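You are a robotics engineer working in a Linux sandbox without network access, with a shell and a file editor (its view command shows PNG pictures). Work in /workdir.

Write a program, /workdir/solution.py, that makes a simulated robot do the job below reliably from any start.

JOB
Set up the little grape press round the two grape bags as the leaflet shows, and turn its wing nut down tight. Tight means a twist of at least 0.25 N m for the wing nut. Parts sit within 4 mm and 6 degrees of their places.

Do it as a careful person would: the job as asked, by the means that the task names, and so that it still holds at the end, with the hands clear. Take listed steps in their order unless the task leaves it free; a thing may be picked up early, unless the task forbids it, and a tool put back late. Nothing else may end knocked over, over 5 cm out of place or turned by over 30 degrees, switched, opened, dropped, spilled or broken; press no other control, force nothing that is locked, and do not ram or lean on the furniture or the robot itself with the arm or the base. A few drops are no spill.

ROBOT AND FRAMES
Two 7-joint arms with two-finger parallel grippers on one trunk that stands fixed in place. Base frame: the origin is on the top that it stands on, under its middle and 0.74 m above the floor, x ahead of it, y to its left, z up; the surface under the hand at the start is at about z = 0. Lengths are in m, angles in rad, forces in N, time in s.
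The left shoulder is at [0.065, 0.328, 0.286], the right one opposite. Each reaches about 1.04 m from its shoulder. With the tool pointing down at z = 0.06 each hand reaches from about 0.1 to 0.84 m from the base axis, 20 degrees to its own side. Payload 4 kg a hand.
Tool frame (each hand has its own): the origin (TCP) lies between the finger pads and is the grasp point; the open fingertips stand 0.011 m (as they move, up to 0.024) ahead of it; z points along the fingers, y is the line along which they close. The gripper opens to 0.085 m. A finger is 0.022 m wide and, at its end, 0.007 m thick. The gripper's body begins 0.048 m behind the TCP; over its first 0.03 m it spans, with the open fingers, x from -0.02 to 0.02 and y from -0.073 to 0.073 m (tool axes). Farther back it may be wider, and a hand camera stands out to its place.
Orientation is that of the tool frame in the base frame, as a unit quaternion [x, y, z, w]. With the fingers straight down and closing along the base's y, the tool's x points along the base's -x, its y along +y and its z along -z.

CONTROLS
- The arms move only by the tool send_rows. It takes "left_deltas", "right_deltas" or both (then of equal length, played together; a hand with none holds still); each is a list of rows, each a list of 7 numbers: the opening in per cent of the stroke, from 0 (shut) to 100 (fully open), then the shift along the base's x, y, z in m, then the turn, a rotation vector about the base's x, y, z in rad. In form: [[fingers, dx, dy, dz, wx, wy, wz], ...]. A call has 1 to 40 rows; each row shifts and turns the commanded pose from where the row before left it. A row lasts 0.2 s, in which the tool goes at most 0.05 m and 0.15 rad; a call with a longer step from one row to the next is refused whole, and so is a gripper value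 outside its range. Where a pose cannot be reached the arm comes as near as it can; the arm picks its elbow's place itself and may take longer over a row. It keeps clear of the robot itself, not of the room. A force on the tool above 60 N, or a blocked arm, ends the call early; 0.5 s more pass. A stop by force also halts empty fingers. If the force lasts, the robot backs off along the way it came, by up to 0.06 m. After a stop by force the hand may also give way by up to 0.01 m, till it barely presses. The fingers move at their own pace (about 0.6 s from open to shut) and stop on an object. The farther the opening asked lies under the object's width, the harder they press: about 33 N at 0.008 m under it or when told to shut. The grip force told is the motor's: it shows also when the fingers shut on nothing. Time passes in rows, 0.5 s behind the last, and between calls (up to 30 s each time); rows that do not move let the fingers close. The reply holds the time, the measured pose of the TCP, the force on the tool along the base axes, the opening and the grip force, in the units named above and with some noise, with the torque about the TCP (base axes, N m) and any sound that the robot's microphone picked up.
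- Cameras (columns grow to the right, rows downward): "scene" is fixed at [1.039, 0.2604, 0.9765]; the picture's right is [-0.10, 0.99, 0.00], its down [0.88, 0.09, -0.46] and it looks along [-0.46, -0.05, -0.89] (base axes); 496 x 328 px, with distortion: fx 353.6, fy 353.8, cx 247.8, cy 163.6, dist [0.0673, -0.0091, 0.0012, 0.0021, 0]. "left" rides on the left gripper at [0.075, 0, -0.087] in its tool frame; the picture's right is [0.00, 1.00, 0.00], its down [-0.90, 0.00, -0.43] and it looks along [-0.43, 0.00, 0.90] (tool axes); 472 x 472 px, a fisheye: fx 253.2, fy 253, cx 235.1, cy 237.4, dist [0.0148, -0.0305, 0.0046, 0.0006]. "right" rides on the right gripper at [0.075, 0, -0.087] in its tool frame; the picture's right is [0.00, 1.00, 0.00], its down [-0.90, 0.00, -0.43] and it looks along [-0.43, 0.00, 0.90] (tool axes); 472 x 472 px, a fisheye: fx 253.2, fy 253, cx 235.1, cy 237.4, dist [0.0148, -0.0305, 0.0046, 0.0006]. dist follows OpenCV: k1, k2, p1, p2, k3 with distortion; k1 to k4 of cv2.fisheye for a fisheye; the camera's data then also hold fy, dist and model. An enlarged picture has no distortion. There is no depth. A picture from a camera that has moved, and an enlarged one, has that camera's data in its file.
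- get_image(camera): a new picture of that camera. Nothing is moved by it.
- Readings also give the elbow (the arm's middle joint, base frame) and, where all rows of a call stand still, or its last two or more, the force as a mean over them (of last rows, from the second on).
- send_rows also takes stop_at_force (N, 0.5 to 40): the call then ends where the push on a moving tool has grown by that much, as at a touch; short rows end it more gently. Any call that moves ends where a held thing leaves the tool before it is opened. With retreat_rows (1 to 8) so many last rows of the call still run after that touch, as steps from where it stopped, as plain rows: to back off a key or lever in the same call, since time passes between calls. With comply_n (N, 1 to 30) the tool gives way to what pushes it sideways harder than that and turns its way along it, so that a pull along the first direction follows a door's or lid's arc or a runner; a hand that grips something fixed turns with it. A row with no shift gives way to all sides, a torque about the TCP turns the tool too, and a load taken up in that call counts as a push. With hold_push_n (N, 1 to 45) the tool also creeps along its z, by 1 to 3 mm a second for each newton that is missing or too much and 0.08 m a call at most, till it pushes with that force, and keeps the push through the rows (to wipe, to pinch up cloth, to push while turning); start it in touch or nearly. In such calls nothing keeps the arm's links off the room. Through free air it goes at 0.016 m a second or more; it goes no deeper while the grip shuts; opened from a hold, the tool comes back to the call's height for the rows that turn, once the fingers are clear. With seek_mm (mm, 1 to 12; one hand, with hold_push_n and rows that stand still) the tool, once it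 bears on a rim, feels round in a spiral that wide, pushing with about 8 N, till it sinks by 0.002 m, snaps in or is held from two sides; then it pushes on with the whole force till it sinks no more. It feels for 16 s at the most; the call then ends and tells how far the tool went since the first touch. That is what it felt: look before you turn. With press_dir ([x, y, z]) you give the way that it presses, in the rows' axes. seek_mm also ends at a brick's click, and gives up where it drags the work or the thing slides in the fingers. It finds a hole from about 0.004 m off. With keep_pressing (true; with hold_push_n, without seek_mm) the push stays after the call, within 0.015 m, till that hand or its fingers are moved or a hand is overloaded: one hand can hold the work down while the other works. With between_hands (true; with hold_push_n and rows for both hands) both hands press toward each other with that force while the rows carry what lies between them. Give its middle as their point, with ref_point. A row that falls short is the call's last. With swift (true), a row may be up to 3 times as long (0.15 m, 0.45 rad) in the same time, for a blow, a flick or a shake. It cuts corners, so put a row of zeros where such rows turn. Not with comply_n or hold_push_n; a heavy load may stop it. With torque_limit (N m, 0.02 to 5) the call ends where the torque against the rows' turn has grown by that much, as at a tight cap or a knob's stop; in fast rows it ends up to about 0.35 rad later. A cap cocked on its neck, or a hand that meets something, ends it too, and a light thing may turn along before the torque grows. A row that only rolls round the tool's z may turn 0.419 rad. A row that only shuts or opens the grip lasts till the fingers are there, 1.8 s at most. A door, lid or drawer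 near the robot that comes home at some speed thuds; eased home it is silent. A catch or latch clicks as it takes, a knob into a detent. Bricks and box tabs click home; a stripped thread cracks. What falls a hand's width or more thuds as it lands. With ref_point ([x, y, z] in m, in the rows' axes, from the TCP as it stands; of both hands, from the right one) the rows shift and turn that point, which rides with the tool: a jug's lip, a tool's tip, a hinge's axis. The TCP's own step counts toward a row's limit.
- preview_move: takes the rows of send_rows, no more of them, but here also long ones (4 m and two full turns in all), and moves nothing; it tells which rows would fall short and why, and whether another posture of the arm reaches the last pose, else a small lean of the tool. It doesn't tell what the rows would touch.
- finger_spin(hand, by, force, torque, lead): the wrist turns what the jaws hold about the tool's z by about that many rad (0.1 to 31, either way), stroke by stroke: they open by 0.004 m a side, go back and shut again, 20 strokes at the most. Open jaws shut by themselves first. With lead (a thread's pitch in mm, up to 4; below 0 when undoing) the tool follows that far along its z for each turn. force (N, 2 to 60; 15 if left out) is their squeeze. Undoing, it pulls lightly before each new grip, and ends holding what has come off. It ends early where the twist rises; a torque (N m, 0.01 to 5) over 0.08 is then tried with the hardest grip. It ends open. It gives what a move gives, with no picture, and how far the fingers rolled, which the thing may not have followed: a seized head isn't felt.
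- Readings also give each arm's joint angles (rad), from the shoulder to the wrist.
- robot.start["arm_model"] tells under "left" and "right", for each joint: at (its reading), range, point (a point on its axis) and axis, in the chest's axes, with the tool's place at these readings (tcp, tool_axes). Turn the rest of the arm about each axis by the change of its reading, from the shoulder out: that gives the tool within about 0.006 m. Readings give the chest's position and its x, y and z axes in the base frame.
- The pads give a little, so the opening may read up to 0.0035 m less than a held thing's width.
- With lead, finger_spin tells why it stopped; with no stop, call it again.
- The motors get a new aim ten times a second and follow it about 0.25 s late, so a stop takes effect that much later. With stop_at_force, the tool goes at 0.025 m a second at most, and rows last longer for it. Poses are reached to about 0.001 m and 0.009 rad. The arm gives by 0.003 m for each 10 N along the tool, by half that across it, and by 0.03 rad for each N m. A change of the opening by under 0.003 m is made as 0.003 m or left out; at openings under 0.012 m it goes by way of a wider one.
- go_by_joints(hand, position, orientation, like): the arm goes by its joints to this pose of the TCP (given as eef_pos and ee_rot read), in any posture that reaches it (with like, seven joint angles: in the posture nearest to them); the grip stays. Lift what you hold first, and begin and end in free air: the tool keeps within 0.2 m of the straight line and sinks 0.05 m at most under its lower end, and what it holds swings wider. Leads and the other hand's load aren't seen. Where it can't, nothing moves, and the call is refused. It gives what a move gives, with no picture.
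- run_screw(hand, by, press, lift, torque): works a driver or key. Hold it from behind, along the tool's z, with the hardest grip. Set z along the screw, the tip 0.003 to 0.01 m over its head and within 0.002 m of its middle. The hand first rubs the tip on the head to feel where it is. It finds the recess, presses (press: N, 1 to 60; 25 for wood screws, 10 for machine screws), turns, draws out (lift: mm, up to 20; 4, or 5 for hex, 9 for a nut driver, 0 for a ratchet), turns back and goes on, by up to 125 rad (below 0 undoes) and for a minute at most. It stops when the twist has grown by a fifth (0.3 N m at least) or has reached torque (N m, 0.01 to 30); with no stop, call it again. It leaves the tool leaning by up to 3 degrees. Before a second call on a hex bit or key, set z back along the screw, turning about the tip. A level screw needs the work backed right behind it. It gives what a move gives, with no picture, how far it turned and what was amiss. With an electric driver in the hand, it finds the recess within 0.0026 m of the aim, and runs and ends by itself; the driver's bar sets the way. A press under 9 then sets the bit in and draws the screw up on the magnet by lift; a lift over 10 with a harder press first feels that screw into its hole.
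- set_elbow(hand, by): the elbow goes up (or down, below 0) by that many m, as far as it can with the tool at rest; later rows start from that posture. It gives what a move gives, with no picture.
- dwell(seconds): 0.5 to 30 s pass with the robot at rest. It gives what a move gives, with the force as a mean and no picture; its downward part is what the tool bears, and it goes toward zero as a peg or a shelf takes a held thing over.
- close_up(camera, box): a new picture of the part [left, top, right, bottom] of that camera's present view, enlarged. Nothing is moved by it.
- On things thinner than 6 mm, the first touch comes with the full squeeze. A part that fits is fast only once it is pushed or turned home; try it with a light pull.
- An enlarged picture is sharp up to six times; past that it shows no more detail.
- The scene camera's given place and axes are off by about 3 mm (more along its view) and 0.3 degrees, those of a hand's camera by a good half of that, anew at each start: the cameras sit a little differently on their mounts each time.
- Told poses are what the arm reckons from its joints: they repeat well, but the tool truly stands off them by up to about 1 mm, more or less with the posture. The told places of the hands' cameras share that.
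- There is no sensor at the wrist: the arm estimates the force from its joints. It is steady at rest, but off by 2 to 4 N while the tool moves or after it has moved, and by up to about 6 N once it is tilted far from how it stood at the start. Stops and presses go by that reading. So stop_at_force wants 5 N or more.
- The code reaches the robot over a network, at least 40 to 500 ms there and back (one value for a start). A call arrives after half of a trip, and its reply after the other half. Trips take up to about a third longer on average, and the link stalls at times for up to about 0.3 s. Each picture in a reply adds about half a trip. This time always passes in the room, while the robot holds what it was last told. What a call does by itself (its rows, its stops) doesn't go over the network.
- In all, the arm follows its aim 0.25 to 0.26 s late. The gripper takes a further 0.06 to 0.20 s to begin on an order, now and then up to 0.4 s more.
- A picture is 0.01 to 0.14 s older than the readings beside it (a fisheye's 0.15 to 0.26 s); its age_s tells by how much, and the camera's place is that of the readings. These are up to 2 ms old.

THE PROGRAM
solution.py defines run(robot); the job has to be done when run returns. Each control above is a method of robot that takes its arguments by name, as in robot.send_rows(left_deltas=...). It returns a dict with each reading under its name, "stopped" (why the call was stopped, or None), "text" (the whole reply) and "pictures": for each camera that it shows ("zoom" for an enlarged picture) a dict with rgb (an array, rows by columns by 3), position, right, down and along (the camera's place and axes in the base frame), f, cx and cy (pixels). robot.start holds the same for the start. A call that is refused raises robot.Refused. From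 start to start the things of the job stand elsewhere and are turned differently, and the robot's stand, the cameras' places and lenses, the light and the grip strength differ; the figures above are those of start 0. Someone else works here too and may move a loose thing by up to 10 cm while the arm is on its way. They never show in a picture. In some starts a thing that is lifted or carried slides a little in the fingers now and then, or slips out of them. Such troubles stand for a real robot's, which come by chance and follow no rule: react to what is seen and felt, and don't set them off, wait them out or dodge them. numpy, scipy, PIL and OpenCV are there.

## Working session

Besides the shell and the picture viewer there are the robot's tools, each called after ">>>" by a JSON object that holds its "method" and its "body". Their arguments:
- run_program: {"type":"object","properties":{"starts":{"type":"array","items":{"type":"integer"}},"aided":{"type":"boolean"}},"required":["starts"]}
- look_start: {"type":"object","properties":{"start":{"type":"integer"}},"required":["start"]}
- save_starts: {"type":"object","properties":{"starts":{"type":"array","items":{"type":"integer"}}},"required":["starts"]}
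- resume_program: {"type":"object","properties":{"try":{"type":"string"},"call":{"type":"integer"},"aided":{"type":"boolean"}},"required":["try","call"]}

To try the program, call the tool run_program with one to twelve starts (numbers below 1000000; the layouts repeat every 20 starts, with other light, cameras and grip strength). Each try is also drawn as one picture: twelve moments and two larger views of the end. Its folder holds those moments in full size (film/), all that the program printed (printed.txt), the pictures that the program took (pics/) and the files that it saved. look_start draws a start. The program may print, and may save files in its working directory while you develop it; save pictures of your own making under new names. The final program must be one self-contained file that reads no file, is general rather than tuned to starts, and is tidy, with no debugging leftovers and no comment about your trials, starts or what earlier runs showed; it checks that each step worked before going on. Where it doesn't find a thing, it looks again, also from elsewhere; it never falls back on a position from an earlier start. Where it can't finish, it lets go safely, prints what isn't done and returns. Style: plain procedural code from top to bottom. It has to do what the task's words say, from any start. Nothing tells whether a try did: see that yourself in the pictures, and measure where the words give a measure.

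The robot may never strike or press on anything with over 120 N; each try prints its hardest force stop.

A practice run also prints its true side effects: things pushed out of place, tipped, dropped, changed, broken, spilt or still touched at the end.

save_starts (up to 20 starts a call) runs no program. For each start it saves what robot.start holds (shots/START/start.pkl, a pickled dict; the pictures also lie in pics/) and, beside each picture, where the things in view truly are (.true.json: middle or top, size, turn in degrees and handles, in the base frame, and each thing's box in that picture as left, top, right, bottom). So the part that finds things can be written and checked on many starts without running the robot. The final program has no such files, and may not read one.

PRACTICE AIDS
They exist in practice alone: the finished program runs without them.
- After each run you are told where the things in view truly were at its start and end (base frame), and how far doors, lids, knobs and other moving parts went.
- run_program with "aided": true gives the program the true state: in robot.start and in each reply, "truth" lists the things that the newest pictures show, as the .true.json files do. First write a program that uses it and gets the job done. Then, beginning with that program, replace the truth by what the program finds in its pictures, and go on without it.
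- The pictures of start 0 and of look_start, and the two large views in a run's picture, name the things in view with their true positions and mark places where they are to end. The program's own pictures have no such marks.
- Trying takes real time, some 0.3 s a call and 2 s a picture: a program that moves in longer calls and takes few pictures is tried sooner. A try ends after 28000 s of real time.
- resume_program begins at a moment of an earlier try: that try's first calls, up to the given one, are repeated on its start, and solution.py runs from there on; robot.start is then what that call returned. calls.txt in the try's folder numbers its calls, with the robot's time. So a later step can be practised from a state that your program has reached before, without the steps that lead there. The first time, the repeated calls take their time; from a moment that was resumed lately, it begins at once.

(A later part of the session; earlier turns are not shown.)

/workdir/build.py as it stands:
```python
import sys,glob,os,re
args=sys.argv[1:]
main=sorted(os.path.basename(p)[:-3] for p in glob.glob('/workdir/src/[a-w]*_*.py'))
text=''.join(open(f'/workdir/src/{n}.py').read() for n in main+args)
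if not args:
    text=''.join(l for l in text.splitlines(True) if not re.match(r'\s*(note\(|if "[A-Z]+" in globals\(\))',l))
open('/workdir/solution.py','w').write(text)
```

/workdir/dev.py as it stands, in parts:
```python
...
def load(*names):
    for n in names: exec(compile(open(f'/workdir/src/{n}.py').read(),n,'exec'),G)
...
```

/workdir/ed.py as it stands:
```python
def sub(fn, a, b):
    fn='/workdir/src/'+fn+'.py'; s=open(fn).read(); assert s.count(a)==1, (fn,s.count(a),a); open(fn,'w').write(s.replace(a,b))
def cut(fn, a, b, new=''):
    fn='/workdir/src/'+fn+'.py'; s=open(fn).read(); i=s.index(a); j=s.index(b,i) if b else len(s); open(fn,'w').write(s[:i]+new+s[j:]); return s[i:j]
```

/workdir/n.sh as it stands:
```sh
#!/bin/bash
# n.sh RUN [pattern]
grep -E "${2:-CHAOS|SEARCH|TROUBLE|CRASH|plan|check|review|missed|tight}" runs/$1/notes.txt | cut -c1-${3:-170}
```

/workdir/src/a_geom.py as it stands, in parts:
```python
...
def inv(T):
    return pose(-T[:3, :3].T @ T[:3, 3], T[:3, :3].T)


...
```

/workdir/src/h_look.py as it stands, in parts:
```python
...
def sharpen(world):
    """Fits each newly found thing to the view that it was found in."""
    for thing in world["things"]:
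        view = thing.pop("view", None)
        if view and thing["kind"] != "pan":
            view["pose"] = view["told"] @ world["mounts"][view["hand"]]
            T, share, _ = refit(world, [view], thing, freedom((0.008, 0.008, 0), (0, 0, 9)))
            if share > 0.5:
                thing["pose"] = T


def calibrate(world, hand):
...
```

>>> {"method": "run_program", "body": {"starts": [166], "aided": true}}

```text
start 166: the program ran to its end; ended at 468 s after 156 calls; force stops 0; side effects: none; picture: runs/043_start166/film.png
truly, at the start (base frame, m): press pan middle [0.363, 0.289, 0.105], turned 178.0 degrees; basket half middle [0.266, 0.048, 0.05], turned -83.0 degrees; staple middle [0.58, 0.258, 0.033], turned 180.0 degrees; grape bag middle [0.419, 0.087, 0.025], turned -122.0 degrees; press board middle [0.461, -0.05, 0.015], turned 97.0 degrees; press block middle [0.533, 0.174, 0.011], turned -50.0 degrees; press block middle [0.574, -0.002, 0.011], turned -125.0 degrees; basket half middle [0.318, 0.658, 0.05], turned -90.0 degrees; staple middle [0.58, 0.342, 0.033], turned 180.0 degrees; grape bag middle [0.418, 0.519, 0.025], turned -123.0 degrees; press board middle [0.489, 0.655, 0.015], turned -91.0 degrees; press block middle [0.582, 0.481, 0.011], turned 52.0 degrees; press block middle [0.618, 0.633, 0.011], turned -96.0 degrees; thrust plate middle [0.198, -0.138, 0.013], turned -83.0 degrees; wing nut middle [0.393, 0.817, 0.017], turned 128.0 degrees
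truly, at the end (base frame, m): press pan middle [0.363, 0.289, 0.105], turned 178.0 degrees; basket half middle [0.266, 0.048, 0.05], turned -83.0 degrees; staple middle [0.58, 0.258, 0.033], turned 180.0 degrees; grape bag middle [0.354, -0.041, 0.025], turned -116.0 degrees; press board middle [0.461, -0.05, 0.015], turned 97.0 degrees; press block middle [0.533, 0.174, 0.011], turned -50.0 degrees; press block middle [0.574, -0.002, 0.011], turned -125.0 degrees; basket half middle [0.318, 0.658, 0.05], turned -90.0 degrees; staple middle [0.58, 0.342, 0.033], turned 180.0 degrees; grape bag middle [0.418, 0.519, 0.025], turned -123.0 degrees; press board middle [0.489, 0.655, 0.015], turned -91.0 degrees; press block middle [0.582, 0.481, 0.011], turned 52.0 degrees; press block middle [0.618, 0.633, 0.011], turned -96.0 degrees; thrust plate middle [0.198, -0.138, 0.013], turned -83.0 degrees; wing nut middle [0.393, 0.817, 0.017], turned 128.0 degrees; leaflet middle [0.073, 0.629, 0.133], turned 92.0 degrees
Not done: bag (2), half (2), staple (2), board (2), block (2), block (2), plate (1), nut (1).
```

```bash
cd /workdir; ./n.sh 043_start166 "CHAOS|SEARCH|TROUBLE|missed|set down|SOUND" 130
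```

```text
[48] CHAOS flip bag 57.296 0.002
[53] set down [0.586, 0.204, -0.815] None
[54] CHAOS step held [0.496, -0.216, 0.029] 57 [0.487, -0.197, 0.042] 0.04
[56] CHAOS step open [0.494, -0.214, 0.026] 60 [0.487, -0.197, 0.042] 0.047
[58] CHAOS step moved [0.486, -0.203, 0.023] 75 [0.475, -0.174, 0.042] 0.047
[60] CHAOS step moved [0.484, -0.194, 0.02] 96 [0.463, -0.148, 0.062] 0.047
[70] SEARCH bag 0.93 [0.483, -0.194, 0.019] 85 [([0.484, -0.194, 0.02], 27.0, 96), ([0.418, 0.519, 0.025], -123.0, 0)]
[79] CHAOS right bag 33.232 0.0
[83] set down [-0.857, 0.305, -0.808] None
[84] CHAOS step held [0.335, -0.096, 0.03] 147 [0.348, -0.118, 0.044] 0.05
[86] CHAOS step open [0.339, -0.096, 0.03] 153 [0.348, -0.118, 0.044] 0.056
[88] CHAOS step moved [0.35, -0.105, 0.025] 180 [0.37, -0.131, 0.044] 0.056
[90] CHAOS step moved [0.35, -0.105, 0.025] 180 [0.395, -0.145, 0.063] 0.056
[98] SEARCH bag 0.93 [0.349, -0.105, 0.024] 4 [([0.35, -0.105, 0.025], -119.0, 180), ([0.418, 0.519, 0.025], -123.0, 0)]
[105] TROUBLE the bag is not where it was
[115] SEARCH bag 0.92 [0.353, -0.041, 0.024] 1 [([0.354, -0.041, 0.025], -116.0, 180), ([0.418, 0.519, 0.025], -123.0, 0)]
[145] SEARCH bag 0.93 [0.417, 0.519, 0.024] 1 [([0.354, -0.041, 0.025], -116.0, 180), ([0.418, 0.519, 0.025], -123.0, 0)]
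[153] SEARCH bag 0.93 [0.353, -0.041, 0.025] 5 [([0.354, -0.041, 0.025], -116.0, 180), ([0.418, 0.519, 0.025], -123.0, 0)]
```

```bash
cd /workdir && python - <<'EOF'
from ed import *
sub('h_look','''    if share > 0.5:
        load["pose"], load["held"] = found, inv(T) @ found
    return share > 0.5
''','''    seen = share > (0.65 if swung else 0.5)
    if seen:
        load["pose"], load["held"] = found, inv(T) @ found
    return seen
''')
EOF
for d in runs/0*_start*; do n=$(cat $d/printed.txt $d/notes.txt 2>/dev/null | grep -c "held thing left\|left the fingers"); [ $n -gt 0 ] && echo -n "${d#runs/}:$n "; done; echo; ls runs | sed 's/.*start//' | sort -n | uniq | tr '\n' ' '; python - <<'EOF'
import glob,re,numpy as np
sw=[]
for f in glob.glob('/workdir/runs/03[0-7]*/notes.txt'):
    for l in open(f):
        m=re.match(r'\[\d+\] load (\w+) ([\d.]+) 0 \d+ \[.*?\] \[.*?\] \[(.*?)\]',l)
        if m and np.linalg.norm([float(x) for x in m[3].split(',')])>8.6: sw.append((m[1],float(m[2])))
print(); print(sw)
EOF
cp -r src bak/src_m; python build.py x_dev
```

```text
017_start1:3 019_start23:8 019_start29:2 019_start30:4 019_start33:2 022_start13:2 022_start4:2 023_start46:2 023_start49:2 023_start54:4 023_start57:4 024_start58:8 024_start60:2 025_start63:2 026_start65:2 026_start70:2 026_start75:2 028_start104:2 028_start109:6 029_start122:4 030_start125:8 030_start126:2 030_start128:2 030_start131:2 030_start134:4 030_start137:2 033_start125:6 033_start126:6 033_start140:2 033_start143:4 034_start126:6 035_start147:2 035_start151:2 035_start153:4 035_start156:4 035_start158:2 036_start163:2 036_start165:1 036_start168:3 036_start169:2 038_start157:6 039_start157:6 039_start163:2 040_start157:1 
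0 1 2 3 4 5 6 7 8 9 10 11 12 13 15 16 23 24 25 27 29 30 32 33 41 43 46 49 54 57 58 59 60 61 62 63 64 65 66 67 68 70 71 72 74 75 77 86 87 100 101 102 103 104 109 113 116 118 119 120 121 122 125 126 127 128 130 131 132 134 135 137 140 141 142 143 144 147 149 150 151 152 153 154 155 156 157 158 159 160 161 162 163 164 165 166 167 168 169 
[('board', 0.94), ('bag', 0.67), ('staple', 1.0)]
```

>>> {"method": "run_program", "body": {"starts": [160,163,165,168,157,153,156,125,126,109], "aided": true}}

```text
start 160: the program ran to its end; ended at 2169 s after 978 calls; force stops 0; side effects: none; picture: runs/044_start160/film.png
truly, at the start (base frame, m): press pan middle [0.424, 0.157, 0.105], turned 49.0 degrees; basket half middle [0.154, -0.015, 0.05], turned -134.0 degrees; staple middle [0.522, -0.016, 0.033], turned 135.0 degrees; grape bag middle [0.287, -0.071, 0.025], turned 128.0 degrees; press board middle [0.186, -0.253, 0.015], turned -156.0 degrees; press block middle [0.369, -0.146, 0.011], turned 81.0 degrees; press block middle [0.353, -0.002, 0.011], turned 156.0 degrees; basket half middle [0.548, 0.444, 0.05], turned -127.0 degrees; staple middle [0.581, 0.044, 0.033], turned 135.0 degrees; grape bag middle [0.648, 0.178, 0.025], turned 141.0 degrees; press board middle [0.706, 0.285, 0.015], turned -54.0 degrees; press block middle [0.861, 0.313, 0.011], turned -11.0 degrees; press block middle [0.729, 0.435, 0.011], turned -175.0 degrees; thrust plate middle [0.138, 0.166, 0.013], turned 132.0 degrees; wing nut middle [0.58, 0.306, 0.017], turned -44.0 degrees; leaflet middle [0.344, 0.551, 0.133], turned 49.0 degrees
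truly, at the end (base frame, m): press pan middle [0.424, 0.157, 0.105], turned 49.0 degrees; basket half middle [0.444, 0.14, 0.09], turned -131.0 degrees; staple middle [0.47, 0.229, 0.128], turned -130.0 degrees; press board middle [0.392, 0.186, 0.105], turned 49.0 degrees; press block middle [0.435, 0.188, 0.131], turned 139.0 degrees; press block middle [0.396, 0.145, 0.131], turned 139.0 degrees; basket half middle [0.385, 0.191, 0.09], turned 49.0 degrees; staple middle [0.359, 0.101, 0.128], turned -131.0 degrees; press board middle [0.439, 0.144, 0.105], turned -131.0 degrees; press block middle [0.438, 0.147, 0.153], turned 50.0 degrees; press block middle [0.393, 0.185, 0.153], turned 50.0 degrees; thrust plate middle [0.415, 0.166, 0.177], turned 2.0 degrees; wing nut middle [0.415, 0.166, 0.207], turned 0.0 degrees; leaflet middle [0.344, 0.551, 0.133], turned 49.0 degrees
Trouble: the pan does not take the bag, and is looked over
Trouble: the bag cannot be set down there
Trouble: the pan does not take the half, and is looked over
Trouble: the pan does not take the half, and is looked over
Trouble: the pan does not take the half, and is looked over
Trouble: the pan does not take the bag, and is looked over
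Trouble: the bag cannot be set down there
Trouble: the pan does not take the half, and is looked over
Trouble: stopped in row 10 (left hand): the held thing left the tool; the commanded pose is now the measured one
The press is set up and its wing nut is tight.

start 163: the program ran to its end; ended at 1300 s after 499 calls; force stops 0; side effects: none; picture: runs/044_start163/film.png
truly, at the start (base frame, m): press pan middle [0.377, 0.201, 0.105], turned -134.0 degrees; basket half middle [0.134, 0.116, 0.05], turned -128.0 degrees; staple middle [0.522, -0.016, 0.033], turned 135.0 degrees; grape bag middle [0.27, 0.045, 0.025], turned -85.0 degrees; press board middle [0.312, -0.145, 0.015], turned 128.0 degrees; press block middle [0.358, -0.048, 0.011], turned 165.0 degrees; press block middle [0.219, -0.3, 0.011], turned -103.0 degrees; basket half middle [0.49, 0.38, 0.05], turned 138.0 degrees; staple middle [0.581, 0.044, 0.033], turned 135.0 degrees; grape bag middle [0.614, 0.247, 0.025], turned -154.0 degrees; press board middle [0.7, 0.349, 0.015], turned 116.0 degrees; press block middle [0.622, 0.466, 0.011], turned -129.0 degrees; press block middle [0.83, 0.415, 0.011], turned -38.0 degrees; thrust plate middle [0.142, -0.206, 0.013], turned 1.0 degrees; wing nut middle [0.689, 0.595, 0.017], turned -58.0 degrees; leaflet middle [0.353, 0.575, 0.133], turned 48.0 degrees
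truly, at the end (base frame, m): press pan middle [0.377, 0.201, 0.105], turned -134.0 degrees; basket half middle [0.413, 0.165, 0.09], turned -135.0 degrees; staple middle [0.445, 0.251, 0.128], turned -134.0 degrees; press board middle [0.363, 0.215, 0.105], turned 46.0 degrees; press block middle [0.406, 0.213, 0.131], turned 136.0 degrees; press block middle [0.407, 0.171, 0.153], turned 46.0 degrees; basket half middle [0.357, 0.219, 0.09], turned 45.0 degrees; staple middle [0.326, 0.131, 0.128], turned 47.0 degrees; press board middle [0.408, 0.169, 0.105], turned -134.0 degrees; press block middle [0.365, 0.173, 0.131], turned 135.0 degrees; press block middle [0.364, 0.212, 0.153], turned 46.0 degrees; thrust plate middle [0.386, 0.193, 0.177], turned -135.0 degrees; wing nut middle [0.386, 0.192, 0.207], turned -3.0 degrees; leaflet middle [0.353, 0.575, 0.133], turned 48.0 degrees
Trouble: stopped in row 15 (left hand): the held thing left the tool; the commanded pose is now the measured one
The press is set up and its wing nut is tight.

start 165: the program ran to its end; ended at 1370 s after 542 calls; force stops 0; side effects: none; picture: runs/044_start165/film.png
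truly, at the start (base frame, m): press pan middle [0.399, 0.136, 0.105], turned -132.0 degrees; basket half middle [0.174, 0.033, 0.05], turned -153.0 degrees; staple middle [0.522, -0.086, 0.033], turned 135.0 degrees; grape bag middle [0.252, -0.075, 0.025], turned 34.0 degrees; press board middle [0.357, -0.192, 0.015], turned 133.0 degrees; press block middle [0.329, -0.005, 0.011], turned -45.0 degrees; press block middle [0.486, -0.021, 0.011], turned -122.0 degrees; basket half middle [0.538, 0.37, 0.05], turned 62.0 degrees; staple middle [0.581, -0.027, 0.033], turned 135.0 degrees; grape bag middle [0.716, 0.431, 0.025], turned -164.0 degrees; press board middle [0.76, 0.322, 0.015], turned -111.0 degrees; press block middle [0.662, 0.151, 0.011], turned 152.0 degrees; press block middle [0.802, 0.198, 0.011], turned -105.0 degrees; thrust plate middle [-0.074, -0.181, 0.013], turned -159.0 degrees; wing nut middle [0.647, 0.541, 0.017], turned -89.0 degrees; leaflet middle [0.375, 0.518, 0.133], turned 49.0 degrees
truly, at the end (base frame, m): press pan middle [0.399, 0.136, 0.105], turned -132.0 degrees; basket half middle [0.379, 0.154, 0.09], turned 49.0 degrees; staple middle [0.465, 0.192, 0.128], turned 48.0 degrees; press board middle [0.386, 0.149, 0.105], turned 48.0 degrees; press block middle [0.384, 0.146, 0.153], turned -131.0 degrees; press block middle [0.39, 0.108, 0.131], turned -41.0 degrees; basket half middle [0.438, 0.102, 0.09], turned -132.0 degrees; staple middle [0.352, 0.064, 0.128], turned -133.0 degrees; press board middle [0.431, 0.106, 0.105], turned -134.0 degrees; press block middle [0.428, 0.15, 0.131], turned 138.0 degrees; press block middle [0.43, 0.108, 0.153], turned -133.0 degrees; thrust plate middle [0.409, 0.128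, 0.177], turned -112.0 degrees; wing nut middle [0.408, 0.128, 0.207], turned -6.0 degrees; leaflet middle [0.37, 0.524, 0.133], turned 47.0 degrees
Trouble: stopped in row 11 (left hand): the held thing left the tool; the commanded pose is now the measured one
Trouble: the pan does not take the block, and is looked over
Trouble: stopped in row 6 (left hand): the held thing left the tool; the commanded pose is now the measured one
The press is set up and its wing nut is tight.

start 168: the program ran to its end; ended at 1339 s after 482 calls; force stops 0; side effects: none; picture: runs/044_start168/film.png
truly, at the start (base frame, m): press pan middle [0.389, 0.177, 0.105], turned -47.0 degrees; basket half middle [0.156, 0.08, 0.05], turned -3.0 degrees; staple middle [0.522, -0.016, 0.033], turned 135.0 degrees; grape bag middle [0.43, -0.006, 0.025], turned -125.0 degrees; press board middle [0.195, -0.173, 0.015], turned -136.0 degrees; press block middle [0.301, -0.073, 0.011], turned -18.0 degrees; press block middle [0.316, -0.23, 0.011], turned 27.0 degrees; basket half middle [0.554, 0.406, 0.05], turned 41.0 degrees; staple middle [0.581, 0.044, 0.033], turned 135.0 degrees; grape bag middle [0.597, 0.26, 0.025], turned 153.0 degrees; press board middle [0.729, 0.334, 0.015], turned -92.0 degrees; press block middle [0.683, 0.191, 0.011], turned 60.0 degrees; press block middle [0.843, 0.433, 0.011], turned 101.0 degrees; thrust plate middle [-0.036, -0.137, 0.013], turned 33.0 degrees; wing nut middle [0.541, 0.537, 0.017], turned 40.0 degrees; leaflet middle [0.348, 0.598, 0.133], turned 43.0 degrees
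truly, at the end (base frame, m): press pan middle [0.389, 0.177, 0.105], turned -47.0 degrees; basket half middle [0.37, 0.16, 0.09], turned 132.0 degrees; staple middle [0.455, 0.124, 0.128], turned 132.0 degrees; press board middle [0.423, 0.208, 0.105], turned -48.0 degrees; press block middle [0.38, 0.207, 0.131], turned -137.0 degrees; press block middle [0.42, 0.207, 0.153], turned -45.0 degrees; basket half middle [0.428, 0.213, 0.09], turned -48.0 degrees; staple middle [0.341, 0.249, 0.128], turned -48.0 degrees; press board middle [0.375, 0.165, 0.105], turned 132.0 degrees; press block middle [0.421, 0.166, 0.131], turned 42.0 degrees; press block middle [0.378, 0.167, 0.153], turned -46.0 degrees; thrust plate middle [0.399, 0.186, 0.177], turned -16.0 degrees; wing nut middle [0.399, 0.186, 0.207], turned -77.0 degrees; leaflet middle [0.348, 0.598, 0.133], turned 43.0 degrees
The press is set up and its wing nut is tight.

start 157: the program ran to its end; ended at 1015 s after 417 calls; force stops 0; side effects: none; picture: runs/044_start157/film.png
truly, at the start (base frame, m): press pan middle [0.393, 0.305, 0.105], turned 88.0 degrees; basket half middle [0.228, 0.054, 0.05], turned -5.0 degrees; staple middle [0.58, 0.258, 0.033], turned -180.0 degrees; grape bag middle [0.412, 0.052, 0.025], turned -24.0 degrees; press board middle [0.462, -0.135, 0.015], turned 80.0 degrees; press block middle [0.571, 0.053, 0.011], turned 10.0 degrees; press block middle [0.579, -0.012, 0.011], turned -150.0 degrees; basket half middle [0.259, 0.569, 0.05], turned 84.0 degrees; staple middle [0.58, 0.342, 0.033], turned -180.0 degrees; grape bag middle [0.603, 0.619, 0.025], turned -81.0 degrees; press board middle [0.443, 0.686, 0.015], turned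 161.0 degrees; press block middle [0.49, 0.542, 0.011], turned -146.0 degrees; press block middle [0.375, 0.59, 0.011], turned -160.0 degrees; thrust plate middle [0.236, -0.082, 0.013], turned 98.0 degrees; wing nut middle [0.271, 0.75, 0.017], turned 113.0 degrees; leaflet middle [0.071, 0.618, 0.133], turned 89.0 degrees
truly, at the end (base frame, m): press pan middle [0.393, 0.305, 0.105], turned 88.0 degrees; basket half middle [0.42, 0.303, 0.09], turned -92.0 degrees; staple middle [0.378, 0.22, 0.128], turned -93.0 degrees; press board middle [0.349, 0.306, 0.105], turned 87.0 degrees; press block middle [0.381, 0.334, 0.131], turned -2.0 degrees; press block middle [0.378, 0.277, 0.131], turned -2.0 degrees; basket half middle [0.341, 0.307, 0.09], turned 88.0 degrees; staple middle [0.383, 0.39, 0.128], turned -94.0 degrees; press board middle [0.412, 0.304, 0.105], turned -92.0 degrees; press block middle [0.41, 0.305, 0.153], turned -90.0 degrees; press block middle [0.353, 0.308, 0.153], turned 89.0 degrees; thrust plate middle [0.381, 0.306, 0.177], turned -168.0 degrees; wing nut middle [0.381, 0.306, 0.207], turned 75.0 degrees; leaflet middle [0.071, 0.618, 0.133], turned 89.0 degrees; back board middle [0.3, -0.895, 0.07], turned 90.0 degrees
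The press is set up and its wing nut is tight.

start 153: the program ran to its end; ended at 1384 s after 504 calls; force stops 0; side effects: none; picture: runs/044_start153/film.png
truly, at the start (base frame, m): press pan middle [0.402, 0.3, 0.105], turned 90.0 degrees; basket half middle [0.258, 0.079, 0.05], turned -52.0 degrees; staple middle [0.58, 0.258, 0.033], turned -180.0 degrees; grape bag middle [0.415, 0.129, 0.025], turned 1.0 degrees; press board middle [0.446, -0.042, 0.015], turned -119.0 degrees; press block middle [0.523, 0.158, 0.011], turned -178.0 degrees; press block middle [0.567, -0.046, 0.011], turned 161.0 degrees; basket half middle [0.264, 0.609, 0.05], turned -84.0 degrees; staple middle [0.58, 0.342, 0.033], turned -180.0 degrees; grape bag middle [0.185, 0.284, 0.025], turned 109.0 degrees; press board middle [0.409, 0.537, 0.015], turned 87.0 degrees; press block middle [0.595, 0.44, 0.011], turned -92.0 degrees; press block middle [0.512, 0.567, 0.011], turned 87.0 degrees; thrust plate middle [0.33, -0.202, 0.013], turned -106.0 degrees; wing nut middle [0.364, 0.745, 0.017], turned 85.0 degrees; leaflet middle [0.078, 0.617, 0.133], turned 91.0 degrees
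truly, at the end (base frame, m): press pan middle [0.402, 0.3, 0.105], turned 90.0 degrees; basket half middle [0.429, 0.299, 0.09], turned -90.0 degrees; staple middle [0.39, 0.214, 0.128], turned -90.0 degrees; press board middle [0.421, 0.301, 0.105], turned -89.0 degrees; press block middle [0.419, 0.301, 0.153], turned -88.0 degrees; press block middle [0.391, 0.271, 0.131], turned 0.0 degrees; basket half middle [0.351, 0.299, 0.09], turned 90.0 degrees; staple middle [0.389, 0.383, 0.128], turned -90.0 degrees; press board middle [0.358, 0.301, 0.105], turned 90.0 degrees; press block middle [0.389, 0.33, 0.131], turned 1.0 degrees; press block middle [0.362, 0.3, 0.153], turned 92.0 degrees; thrust plate middle [0.39, 0.299, 0.177], turned -14.0 degrees; wing nut middle [0.39, 0.3, 0.207], turned 66.0 degrees; leaflet middle [0.078, 0.617, 0.133], turned 91.0 degrees; back board middle [0.3, -0.895, 0.07], turned 90.0 degrees
Trouble: stopped in row 21 (left hand): the held thing left the tool; the commanded pose is now the measured one
Trouble: the block cannot be gripped where it lies
Trouble: the block cannot be gripped where it lies
Trouble: the block cannot be gripped where it lies
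The press is set up and its wing nut is tight.

start 156: the program ran to its end; ended at 1108 s after 435 calls; force stops 0; side effects: none; picture: runs/044_start156/film.png
truly, at the start (base frame, m): press pan middle [0.409, -0.095, 0.105], turned 87.0 degrees; basket half middle [0.269, -0.339, 0.05], turned -75.0 degrees; staple middle [0.58, -0.142, 0.033], turned -180.0 degrees; grape bag middle [0.405, -0.292, 0.025], turned 30.0 degrees; press board middle [0.465, -0.427, 0.015], turned 101.0 degrees; press block middle [0.584, -0.39, 0.011], turned 159.0 degrees; press block middle [0.407, -0.601, 0.011], turned -151.0 degrees; basket half middle [0.355, 0.138, 0.05], turned 74.0 degrees; staple middle [0.58, -0.058, 0.033], turned -180.0 degrees; grape bag middle [0.567, 0.323, 0.025], turned 59.0 degrees; press board middle [0.471, 0.235, 0.015], turned 89.0 degrees; press block middle [0.544, 0.112, 0.011], turned -171.0 degrees; press block middle [0.322, 0.29, 0.011], turned 139.0 degrees; thrust plate middle [0.313, -0.506, 0.013], turned -174.0 degrees; wing nut middle [0.449, 0.4, 0.017], turned 19.0 degrees; leaflet middle [0.157, 0.051, 0.133], turned 91.0 degrees
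truly, at the end (base frame, m): press pan middle [0.408, -0.095, 0.105], turned 87.0 degrees; basket half middle [0.358, -0.093, 0.09], turned 88.0 degrees; staple middle [0.4, -0.01, 0.128], turned -93.0 degrees; press board middle [0.366, -0.093, 0.105], turned 87.0 degrees; press block middle [0.367, -0.094, 0.153], turned 88.0 degrees; press block middle [0.425, -0.095, 0.153], turned -91.0 degrees; basket half middle [0.436, -0.096, 0.09], turned -92.0 degrees; staple middle [0.393, -0.18, 0.128], turned -93.0 degrees; press board middle [0.428, -0.097, 0.105], turned -94.0 degrees; press block middle [0.393, -0.123, 0.131], turned 177.0 degrees; press block middle [0.396, -0.066, 0.131], turned 178.0 degrees; thrust plate middle [0.396, -0.094, 0.177], turned -87.0 degrees; wing nut middle [0.396, -0.094, 0.207], turned 139.0 degrees
The press is set up and its wing nut is tight.

start 125: the program ran to its end; ended at 1220 s after 431 calls; force stops 0; side effects: none; picture: runs/044_start125/film.png
truly, at the start (base frame, m): press pan middle [0.399, 0.136, 0.105], turned -132.0 degrees; basket half middle [0.174, 0.033, 0.05], turned -153.0 degrees; staple middle [0.522, -0.086, 0.033], turned 135.0 degrees; grape bag middle [0.252, -0.075, 0.025], turned 34.0 degrees; press board middle [0.357, -0.192, 0.015], turned 133.0 degrees; press block middle [0.329, -0.005, 0.011], turned -45.0 degrees; press block middle [0.486, -0.021, 0.011], turned -122.0 degrees; basket half middle [0.538, 0.37, 0.05], turned 62.0 degrees; staple middle [0.581, -0.027, 0.033], turned 135.0 degrees; grape bag middle [0.716, 0.431, 0.025], turned -164.0 degrees; press board middle [0.76, 0.322, 0.015], turned -111.0 degrees; press block middle [0.662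, 0.151, 0.011], turned 152.0 degrees; press block middle [0.802, 0.198, 0.011], turned -105.0 degrees; thrust plate middle [-0.074, -0.181, 0.013], turned -159.0 degrees; wing nut middle [0.647, 0.541, 0.017], turned -89.0 degrees; leaflet middle [0.375, 0.518, 0.133], turned 49.0 degrees
truly, at the end (base frame, m): press pan middle [0.399, 0.136, 0.105], turned -132.0 degrees; basket half middle [0.437, 0.101, 0.09], turned -132.0 degrees; staple middle [0.351, 0.065, 0.128], turned -134.0 degrees; press board middle [0.385, 0.149, 0.105], turned 48.0 degrees; press block middle [0.427, 0.15, 0.131], turned 138.0 degrees; press block middle [0.43, 0.109, 0.153], turned 48.0 degrees; basket half middle [0.38, 0.154, 0.09], turned 48.0 degrees; staple middle [0.465, 0.19, 0.128], turned -134.0 degrees; press board middle [0.433, 0.106, 0.105], turned -132.0 degrees; press block middle [0.39, 0.108, 0.131], turned 138.0 degrees; press block middle [0.387, 0.147, 0.153], turned -131.0 degrees; thrust plate middle [0.408, 0.129, 0.177], turned 68.0 degrees; wing nut middle [0.409, 0.128, 0.207], turned 34.0 degrees; leaflet middle [0.375, 0.518, 0.133], turned 49.0 degrees
The press is set up and its wing nut is tight.

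start 126: the program ran to its end; ended at 1021 s after 428 calls; force stops 0; side effects: none; picture: runs/044_start126/film.png
truly, at the start (base frame, m): press pan middle [0.363, 0.289, 0.105], turned 178.0 degrees; basket half middle [0.266, 0.048, 0.05], turned -83.0 degrees; staple middle [0.58, 0.258, 0.033], turned 180.0 degrees; grape bag middle [0.419, 0.087, 0.025], turned -122.0 degrees; press board middle [0.461, -0.05, 0.015], turned 97.0 degrees; press block middle [0.533, 0.174, 0.011], turned -50.0 degrees; press block middle [0.574, -0.002, 0.011], turned -125.0 degrees; basket half middle [0.318, 0.658, 0.05], turned -90.0 degrees; staple middle [0.58, 0.342, 0.033], turned 180.0 degrees; grape bag middle [0.418, 0.519, 0.025], turned -123.0 degrees; press board middle [0.489, 0.655, 0.015], turned -91.0 degrees; press block middle [0.582, 0.481, 0.011], turned 52.0 degrees; press block middle [0.618, 0.633, 0.011], turned -96.0 degrees; thrust plate middle [0.198, -0.138, 0.013], turned -83.0 degrees; wing nut middle [0.393, 0.817, 0.017], turned 128.0 degrees; leaflet middle [0.073, 0.629, 0.133], turned 92.0 degrees
truly, at the end (base frame, m): press pan middle [0.363, 0.289, 0.105], turned 178.0 degrees; basket half middle [0.362, 0.238, 0.09], turned 178.0 degrees; staple middle [0.278, 0.28, 0.128], turned 177.0 degrees; press board middle [0.363, 0.246, 0.105], turned 178.0 degrees; press block middle [0.362, 0.248, 0.153], turned -1.0 degrees; press block middle [0.392, 0.275, 0.131], turned 88.0 degrees; basket half middle [0.365, 0.316, 0.09], turned -2.0 degrees; staple middle [0.448, 0.273, 0.128], turned 178.0 degrees; press board middle [0.365, 0.309, 0.105], turned -2.0 degrees; press block middle [0.334, 0.277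, 0.131], turned 88.0 degrees; press block middle [0.364, 0.306, 0.153], turned -1.0 degrees; thrust plate middle [0.364, 0.277, 0.177], turned 96.0 degrees; wing nut middle [0.363, 0.277, 0.207], turned 129.0 degrees; leaflet middle [0.073, 0.629, 0.133], turned 92.0 degrees; back board middle [0.3, -0.895, 0.07], turned 90.0 degrees
The press is set up and its wing nut is tight.

start 109: the program ran to its end; ended at 1030 s after 436 calls; force stops 0; side effects: none; picture: runs/044_start109/film.png
truly, at the start (base frame, m): press pan middle [0.426, 0.14, 0.105], turned 45.0 degrees; basket half middle [0.15, 0.076, 0.05], turned 101.0 degrees; staple middle [0.522, -0.016, 0.033], turned 135.0 degrees; grape bag middle [0.32, -0.021, 0.025], turned 169.0 degrees; press board middle [0.238, -0.161, 0.015], turned 36.0 degrees; press block middle [0.439, -0.09, 0.011], turned -46.0 degrees; press block middle [0.358, -0.166, 0.011], turned 52.0 degrees; basket half middle [0.514, 0.436, 0.05], turned -135.0 degrees; staple middle [0.581, 0.044, 0.033], turned 135.0 degrees; grape bag middle [0.585, 0.271, 0.025], turned -149.0 degrees; press board middle [0.783, 0.271, 0.015], turned 45.0 degrees; press block middle [0.468, 0.301, 0.011], turned -44.0 degrees; press block middle [0.698, 0.394, 0.011], turned -125.0 degrees; thrust plate middle [0.08, -0.111, 0.013], turned 106.0 degrees; wing nut middle [0.659, 0.569, 0.017], turned 151.0 degrees; leaflet middle [0.384, 0.588, 0.133], turned 52.0 degrees
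truly, at the end (base frame, m): press pan middle [0.426, 0.139, 0.105], turned 45.0 degrees; basket half middle [0.39, 0.176, 0.09], turned 45.0 degrees; staple middle [0.477, 0.209, 0.128], turned 45.0 degrees; press board middle [0.395, 0.171, 0.105], turned 45.0 degrees; press block middle [0.438, 0.127, 0.153], turned -134.0 degrees; press block middle [0.396, 0.129, 0.131], turned -45.0 degrees; basket half middle [0.446, 0.122, 0.09], turned -135.0 degrees; staple middle [0.358, 0.088, 0.128], turned 45.0 degrees; press board middle [0.44, 0.126, 0.105], turned -135.0 degrees; press block middle [0.397, 0.169, 0.153], turned -134.0 degrees; press block middle [0.438, 0.169, 0.131], turned -45.0 degrees; thrust plate middle [0.418, 0.148, 0.177], turned 153.0 degrees; wing nut middle [0.417, 0.148, 0.207], turned 25.0 degrees; leaflet middle [0.384, 0.588, 0.133], turned 52.0 degrees
The press is set up and its wing nut is tight.
```

```bash
cd /workdir; for d in runs/044_*; do echo "== $d"; ./n.sh ${d#runs/} "SEARCH|TROUBLE|CRASH|missed|DRAG" 140 | grep -v "no way there" | head -24; done
```

```text
== runs/044_start109
== runs/044_start125
== runs/044_start126
== runs/044_start153
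[170] TROUBLE stopped in row 21 (left hand): the held thing left the tool; the commanded pose is now the measured one  [0.356, 0.135, 0.072]
[178] SEARCH board 0.9 [0.393, 0.117, 0.014] 1 [([0.393, 0.117, 0.015], -174.0, 0), ([0.409, 0.537, 0.015], 87.0, 0)]
[284] TROUBLE the block cannot be gripped where it lies  [0.36, 0.327, 0.251]
[292] SEARCH block 0.85 [0.524, 0.159, 0.009] 1 [([0.523, 0.158, 0.011], -178.0, 0), ([0.391, 0.271, 0.131], 0.0, 0), ([0.389, 0.329, 0.131]
[294] TROUBLE the block cannot be gripped where it lies  [0.548, 0.16, 0.118]
[302] SEARCH block 0.87 [0.524, 0.159, 0.009] 0 [([0.523, 0.158, 0.011], -178.0, 0), ([0.391, 0.271, 0.131], 0.0, 0), ([0.389, 0.329, 0.131]
[306] TROUBLE the block cannot be gripped where it lies  [0.493, 0.158, 0.064]
[314] SEARCH block 0.87 [0.524, 0.159, 0.009] 1 [([0.523, 0.158, 0.011], -178.0, 0), ([0.391, 0.271, 0.131], 0.0, 0), ([0.389, 0.329, 0.131]
== runs/044_start156
== runs/044_start157
== runs/044_start160
[66] TROUBLE the pan does not take the bag, and is looked over  [0.424, 0.101, 0.125]
[71] TROUBLE the bag cannot be set down there  [0.616, 0.207, 0.107]
[86] SEARCH bag 0.94 [0.702, 0.576, 0.024] 0 [([0.287, -0.071, 0.025], 128.0, 0), ([0.702, 0.575, 0.025], -132.0, 0)]
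[93] SEARCH pan 0.79 [0.428, 0.168, 0.119] 0 [([0.424, 0.157, 0.105], 49.0, 0)]
[162] TROUBLE the pan does not take the half, and is looked over  [0.501, 0.187, 0.174]
[176] SEARCH pan 0.74 [0.403, 0.168, 0.119] 0 [([0.424, 0.157, 0.105], 49.0, 0)]
[183] SEARCH bag 0.83 [0.446, 0.171, 0.065] 2 [([0.446, 0.171, 0.065], 98.0, 0), ([0.386, 0.162, 0.065], 99.0, 0)]
[267] TROUBLE the pan does not take the half, and is looked over  [0.5, 0.176, 0.172]
[281] SEARCH pan 0.75 [0.403, 0.166, 0.119] 0 [([0.424, 0.157, 0.105], 49.0, 0)]
[370] TROUBLE the pan does not take the half, and is looked over  [0.503, 0.157, 0.173]
[384] SEARCH pan 0.78 [0.428, 0.168, 0.119] 0 [([0.424, 0.157, 0.105], 49.0, 0)]
[428] TROUBLE the pan does not take the bag, and is looked over  [0.358, 0.204, 0.111]
[435] TROUBLE the bag cannot be set down there  [0.641, 0.521, 0.116]
[452] SEARCH bag 0.94 [0.697, 0.548, 0.025] 2 [([0.697, 0.547, 0.025], 178.0, 0), ([0.264, 0.072, 0.025], 179.0, 0)]
[459] SEARCH pan 0.79 [0.415, 0.154, 0.12] 0 [([0.424, 0.157, 0.105], 49.0, 0)]
[528] TROUBLE the pan does not take the half, and is looked over  [0.412, 0.255, 0.179]
[543] SEARCH pan 0.84 [0.406, 0.174, 0.119] 0 [([0.424, 0.157, 0.105], 49.0, 0)]
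[550] SEARCH bag 0.81 [0.415, 0.135, 0.064] 1 [([0.415, 0.135, 0.065], 179.0, 0), ([0.415, 0.195, 0.065], 179.0, 0)]
[557] SEARCH bag 0.82 [0.415, 0.196, 0.065] 1 [([0.415, 0.135, 0.065], 179.0, 0), ([0.415, 0.195, 0.065], 179.0, 0)]
[725] TROUBLE stopped in row 10 (left hand): the held thing left the tool; the commanded pose is now the measured one  [0.191, -0.178, 0.066
[734] SEARCH board 0.93 [0.176, -0.203, 0.015] 0 [([0.175, -0.203, 0.015], -156.0, 0), ([0.439, 0.144, 0.105], -130.0, 0)]
== runs/044_start163
[182] TROUBLE stopped in row 15 (left hand): the held thing left the tool; the commanded pose is now the measured one  [0.429, 0.043, 0.111]
[190] SEARCH staple 0.9 [0.437, 0.034, 0.005] 88 [([0.445, 0.252, 0.128], -134.0, 0), ([0.436, 0.035, 0.005], 168.0, 90)]
== runs/044_start165
[91] TROUBLE stopped in row 11 (left hand): the held thing left the tool; the commanded pose is now the measured one  [0.398, 0.272, 0.219]
[99] SEARCH half 0.8 [0.374, 0.301, 0.035] 90 [([0.174, 0.033, 0.05], -153.0, 0), ([0.373, 0.301, 0.036], 34.0, 90)]
[330] TROUBLE the pan does not take the block, and is looked over  [0.417, 0.065, 0.193]
[348] SEARCH pan 0.41 [0.404, 0.145, 0.113] 8 [([0.399, 0.136, 0.105], -132.0, 0)]
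[402] TROUBLE stopped in row 6 (left hand): the held thing left the tool; the commanded pose is now the measured one  [0.648, 0.542, 0.054]
[410] SEARCH nut 0.85 [0.647, 0.542, 0.017] 1 [([0.647, 0.541, 0.017], -90.0, 0)]
== runs/044_start168
```

```bash
cd /workdir && ls && wc -l src/*.py && cat n.sh && ls runs 2>/dev/null | tail -15
```

```text
bak
build.py
dev.py
ed.py
lint.py
model_fit.pkl
mont.py
n.sh
pics
runs
shots
showview.py
solution.py
src
start0
stats.sh
t_126.py
t_160.py
t_161.py
t_163.py
t_blk.py
t_cal.py
t_cal2.py
t_chk.py
t_col.py
t_dbg.py
t_drag.py
t_drops.py
t_err.py
t_find.py
t_flip.py
t_grip.py
t_grip2.py
t_lay.py
t_leaf.py
t_load.py
t_loc.py
t_lying.py
t_lying2.py
t_model.py
t_obl.py
t_panfit.py
t_plan.py
t_pocket.py
t_pole.py
t_reach.py
t_review.py
t_right.py
t_s2.py
t_search.py
t_slide.py
t_staple.py
t_state.py
t_stfit.py
t_sy.py
t_why.py
t_yaw.py
v
   160 src/a_geom.py
   165 src/b_shapes.py
   163 src/c_fit.py
   171 src/d_find.py
   216 src/e_reach.py
   349 src/f_plan.py
   144 src/g_move.py
   257 src/h_look.py
   189 src/hh_search.py
   248 src/i_work.py
   217 src/j_job.py
    17 src/x_bag.py
    59 src/x_basic.py
     4 src/x_c1.py
    18 src/x_c2.py
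    24 src/x_c3.py
    49 src/x_chaos.py
    75 src/x_dev.py
    21 src/x_elbow.py
    24 src/x_explore.py
    44 src/x_nut.py
    42 src/x_param.py
    24 src/x_pocket.py
    33 src/x_probe.py
    19 src/x_rel.py
    31 src/x_run.py
    17 src/x_survey.py
    39 src/x_twist.py
  2819 total
#!/bin/bash
# n.sh RUN [pattern]
grep -E "${2:-CHAOS|SEARCH|TROUBLE|CRASH|plan|check|review|missed|tight}" runs/$1/notes.txt | cut -c1-${3:-170}
040_start161
041_start157
041_start161
042_start157
043_start166
044_start109
044_start125
044_start126
044_start153
044_start156
044_start157
044_start160
044_start163
044_start165
044_start168
```

```bash
cd /workdir && ./n.sh 044_start160 "calibrate|mount|press|SEARCH pan" 220 | head -40
```

```text
[29] calibrate right [((0.95), 737), ((0.94), 761), ((0.94), 773)]
[29]   mount [1.617, 1.827, -2.228] [0.092, -0.105, -0.057] pan [0.415, 0.165] 49.09 [0.043, -0.084, -0.095, -0.108, -0.003, 0.113, 0.066, 0.087, 0.033]
[38] calibrate left [((0.92), 764), ((0.95), 753), ((0.95), 755)]
[38]   mount [-0.173, -0.11, 0.887] [-0.041, -0.035, -0.016] pan [0.415, 0.166] 49.227 [0.03, 0.16, 0.155, 0.131, -0.133, -0.081, -0.16, -0.026, -0.089]
[50] press 0.94 0 [-0.131, -0.196, 0.0] 0.0 0.209
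[56] press 0.93 0 [-0.3, -0.417, 0.0] 0.0 -0.381
[62] press 0.95 0 [0.095, 0.437, 0.0] 0.0 0.003
[93] SEARCH pan 0.79 [0.428, 0.168, 0.119] 0 [([0.424, 0.157, 0.105], 49.0, 0)]
[107] press 0.75 0 [0.187, 0.392, 0.0] 0.0 -0.268
[114] press 0.77 0 [0.037, -0.104, 0.0] 0.0 0.006
[126] press 0.68 0 [0.11, -0.138, 0.0] 0.0 0.058
[133] press 0.74 0 [0.127, -0.294, 0.0] 0.0 0.046
[146] press 0.75 0 [0.099, 0.156, 0.0] 0.0 0.044
[152] press 0.75 0 [0.27, -0.079, 0.0] 0.0 0.204
[158] press 0.76 0 [-0.544, -0.173, 0.0] 0.0 0.061
[176] SEARCH pan 0.74 [0.403, 0.168, 0.119] 0 [([0.424, 0.157, 0.105], 49.0, 0)]
[211] press 0.71 0 [-0.409, 0.03, 0.0] 0.0 -0.313
[218] press 0.7 0 [-0.027, -0.011, 0.0] 0.0 0.309
[232] press 0.65 0 [0.4, -0.3, 0.0] 0.0 -0.149
[239] press 0.69 0 [0.202, 0.075, 0.0] 0.0 0.137
[251] press 0.76 0 [-0.236, -0.161, 0.0] 0.0 0.413
[257] press 0.74 0 [-0.283, -0.001, 0.0] 0.0 -0.128
[263] press 0.74 0 [0.014, 0.013, 0.0] 0.0 0.171
[281] SEARCH pan 0.75 [0.403, 0.166, 0.119] 0 [([0.424, 0.157, 0.105], 49.0, 0)]
[312] press 0.77 0 [-0.252, -1.414, 0.0] 0.0 -0.054
[319] press 0.72 0 [-0.398, 0.192, 0.0] 0.0 0.149
[335] press 0.69 0 [0.568, 1.427, 0.0] 0.0 0.292
[342] press 0.74 0 [-0.366, 0.196, 0.0] 0.0 -0.478
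[354] press 0.74 0 [0.519, -0.668, 0.0] 0.0 0.675
[360] press 0.75 0 [0.139, 0.154, 0.0] 0.0 0.776
[366] press 0.73 0 [0.031, -0.324, 0.0] 0.0 -0.868
[384] SEARCH pan 0.78 [0.428, 0.168, 0.119] 0 [([0.424, 0.157, 0.105], 49.0, 0)]
[412] press 0.81 0 [-0.743, 1.021, 0.0] 0.0 -0.116
[418] press 0.81 0 [-0.174, 0.014, 0.0] 0.0 -0.096
[424] press 0.8 0 [0.185, 0.06, 0.0] 0.0 0.056
[459] SEARCH pan 0.79 [0.415, 0.154, 0.12] 0 [([0.424, 0.157, 0.105], 49.0, 0)]
[473] press 0.76 0 [-0.355, 0.135, 0.0] 0.0 0.105
[480] press 0.73 0 [0.114, 0.025, 0.0] 0.0 -0.046
[492] press 0.78 0 [0.146, -0.076, 0.0] 0.0 0.007
[499] press 0.77 0 [0.075, 0.362, 0.0] 0.0 0.087
```

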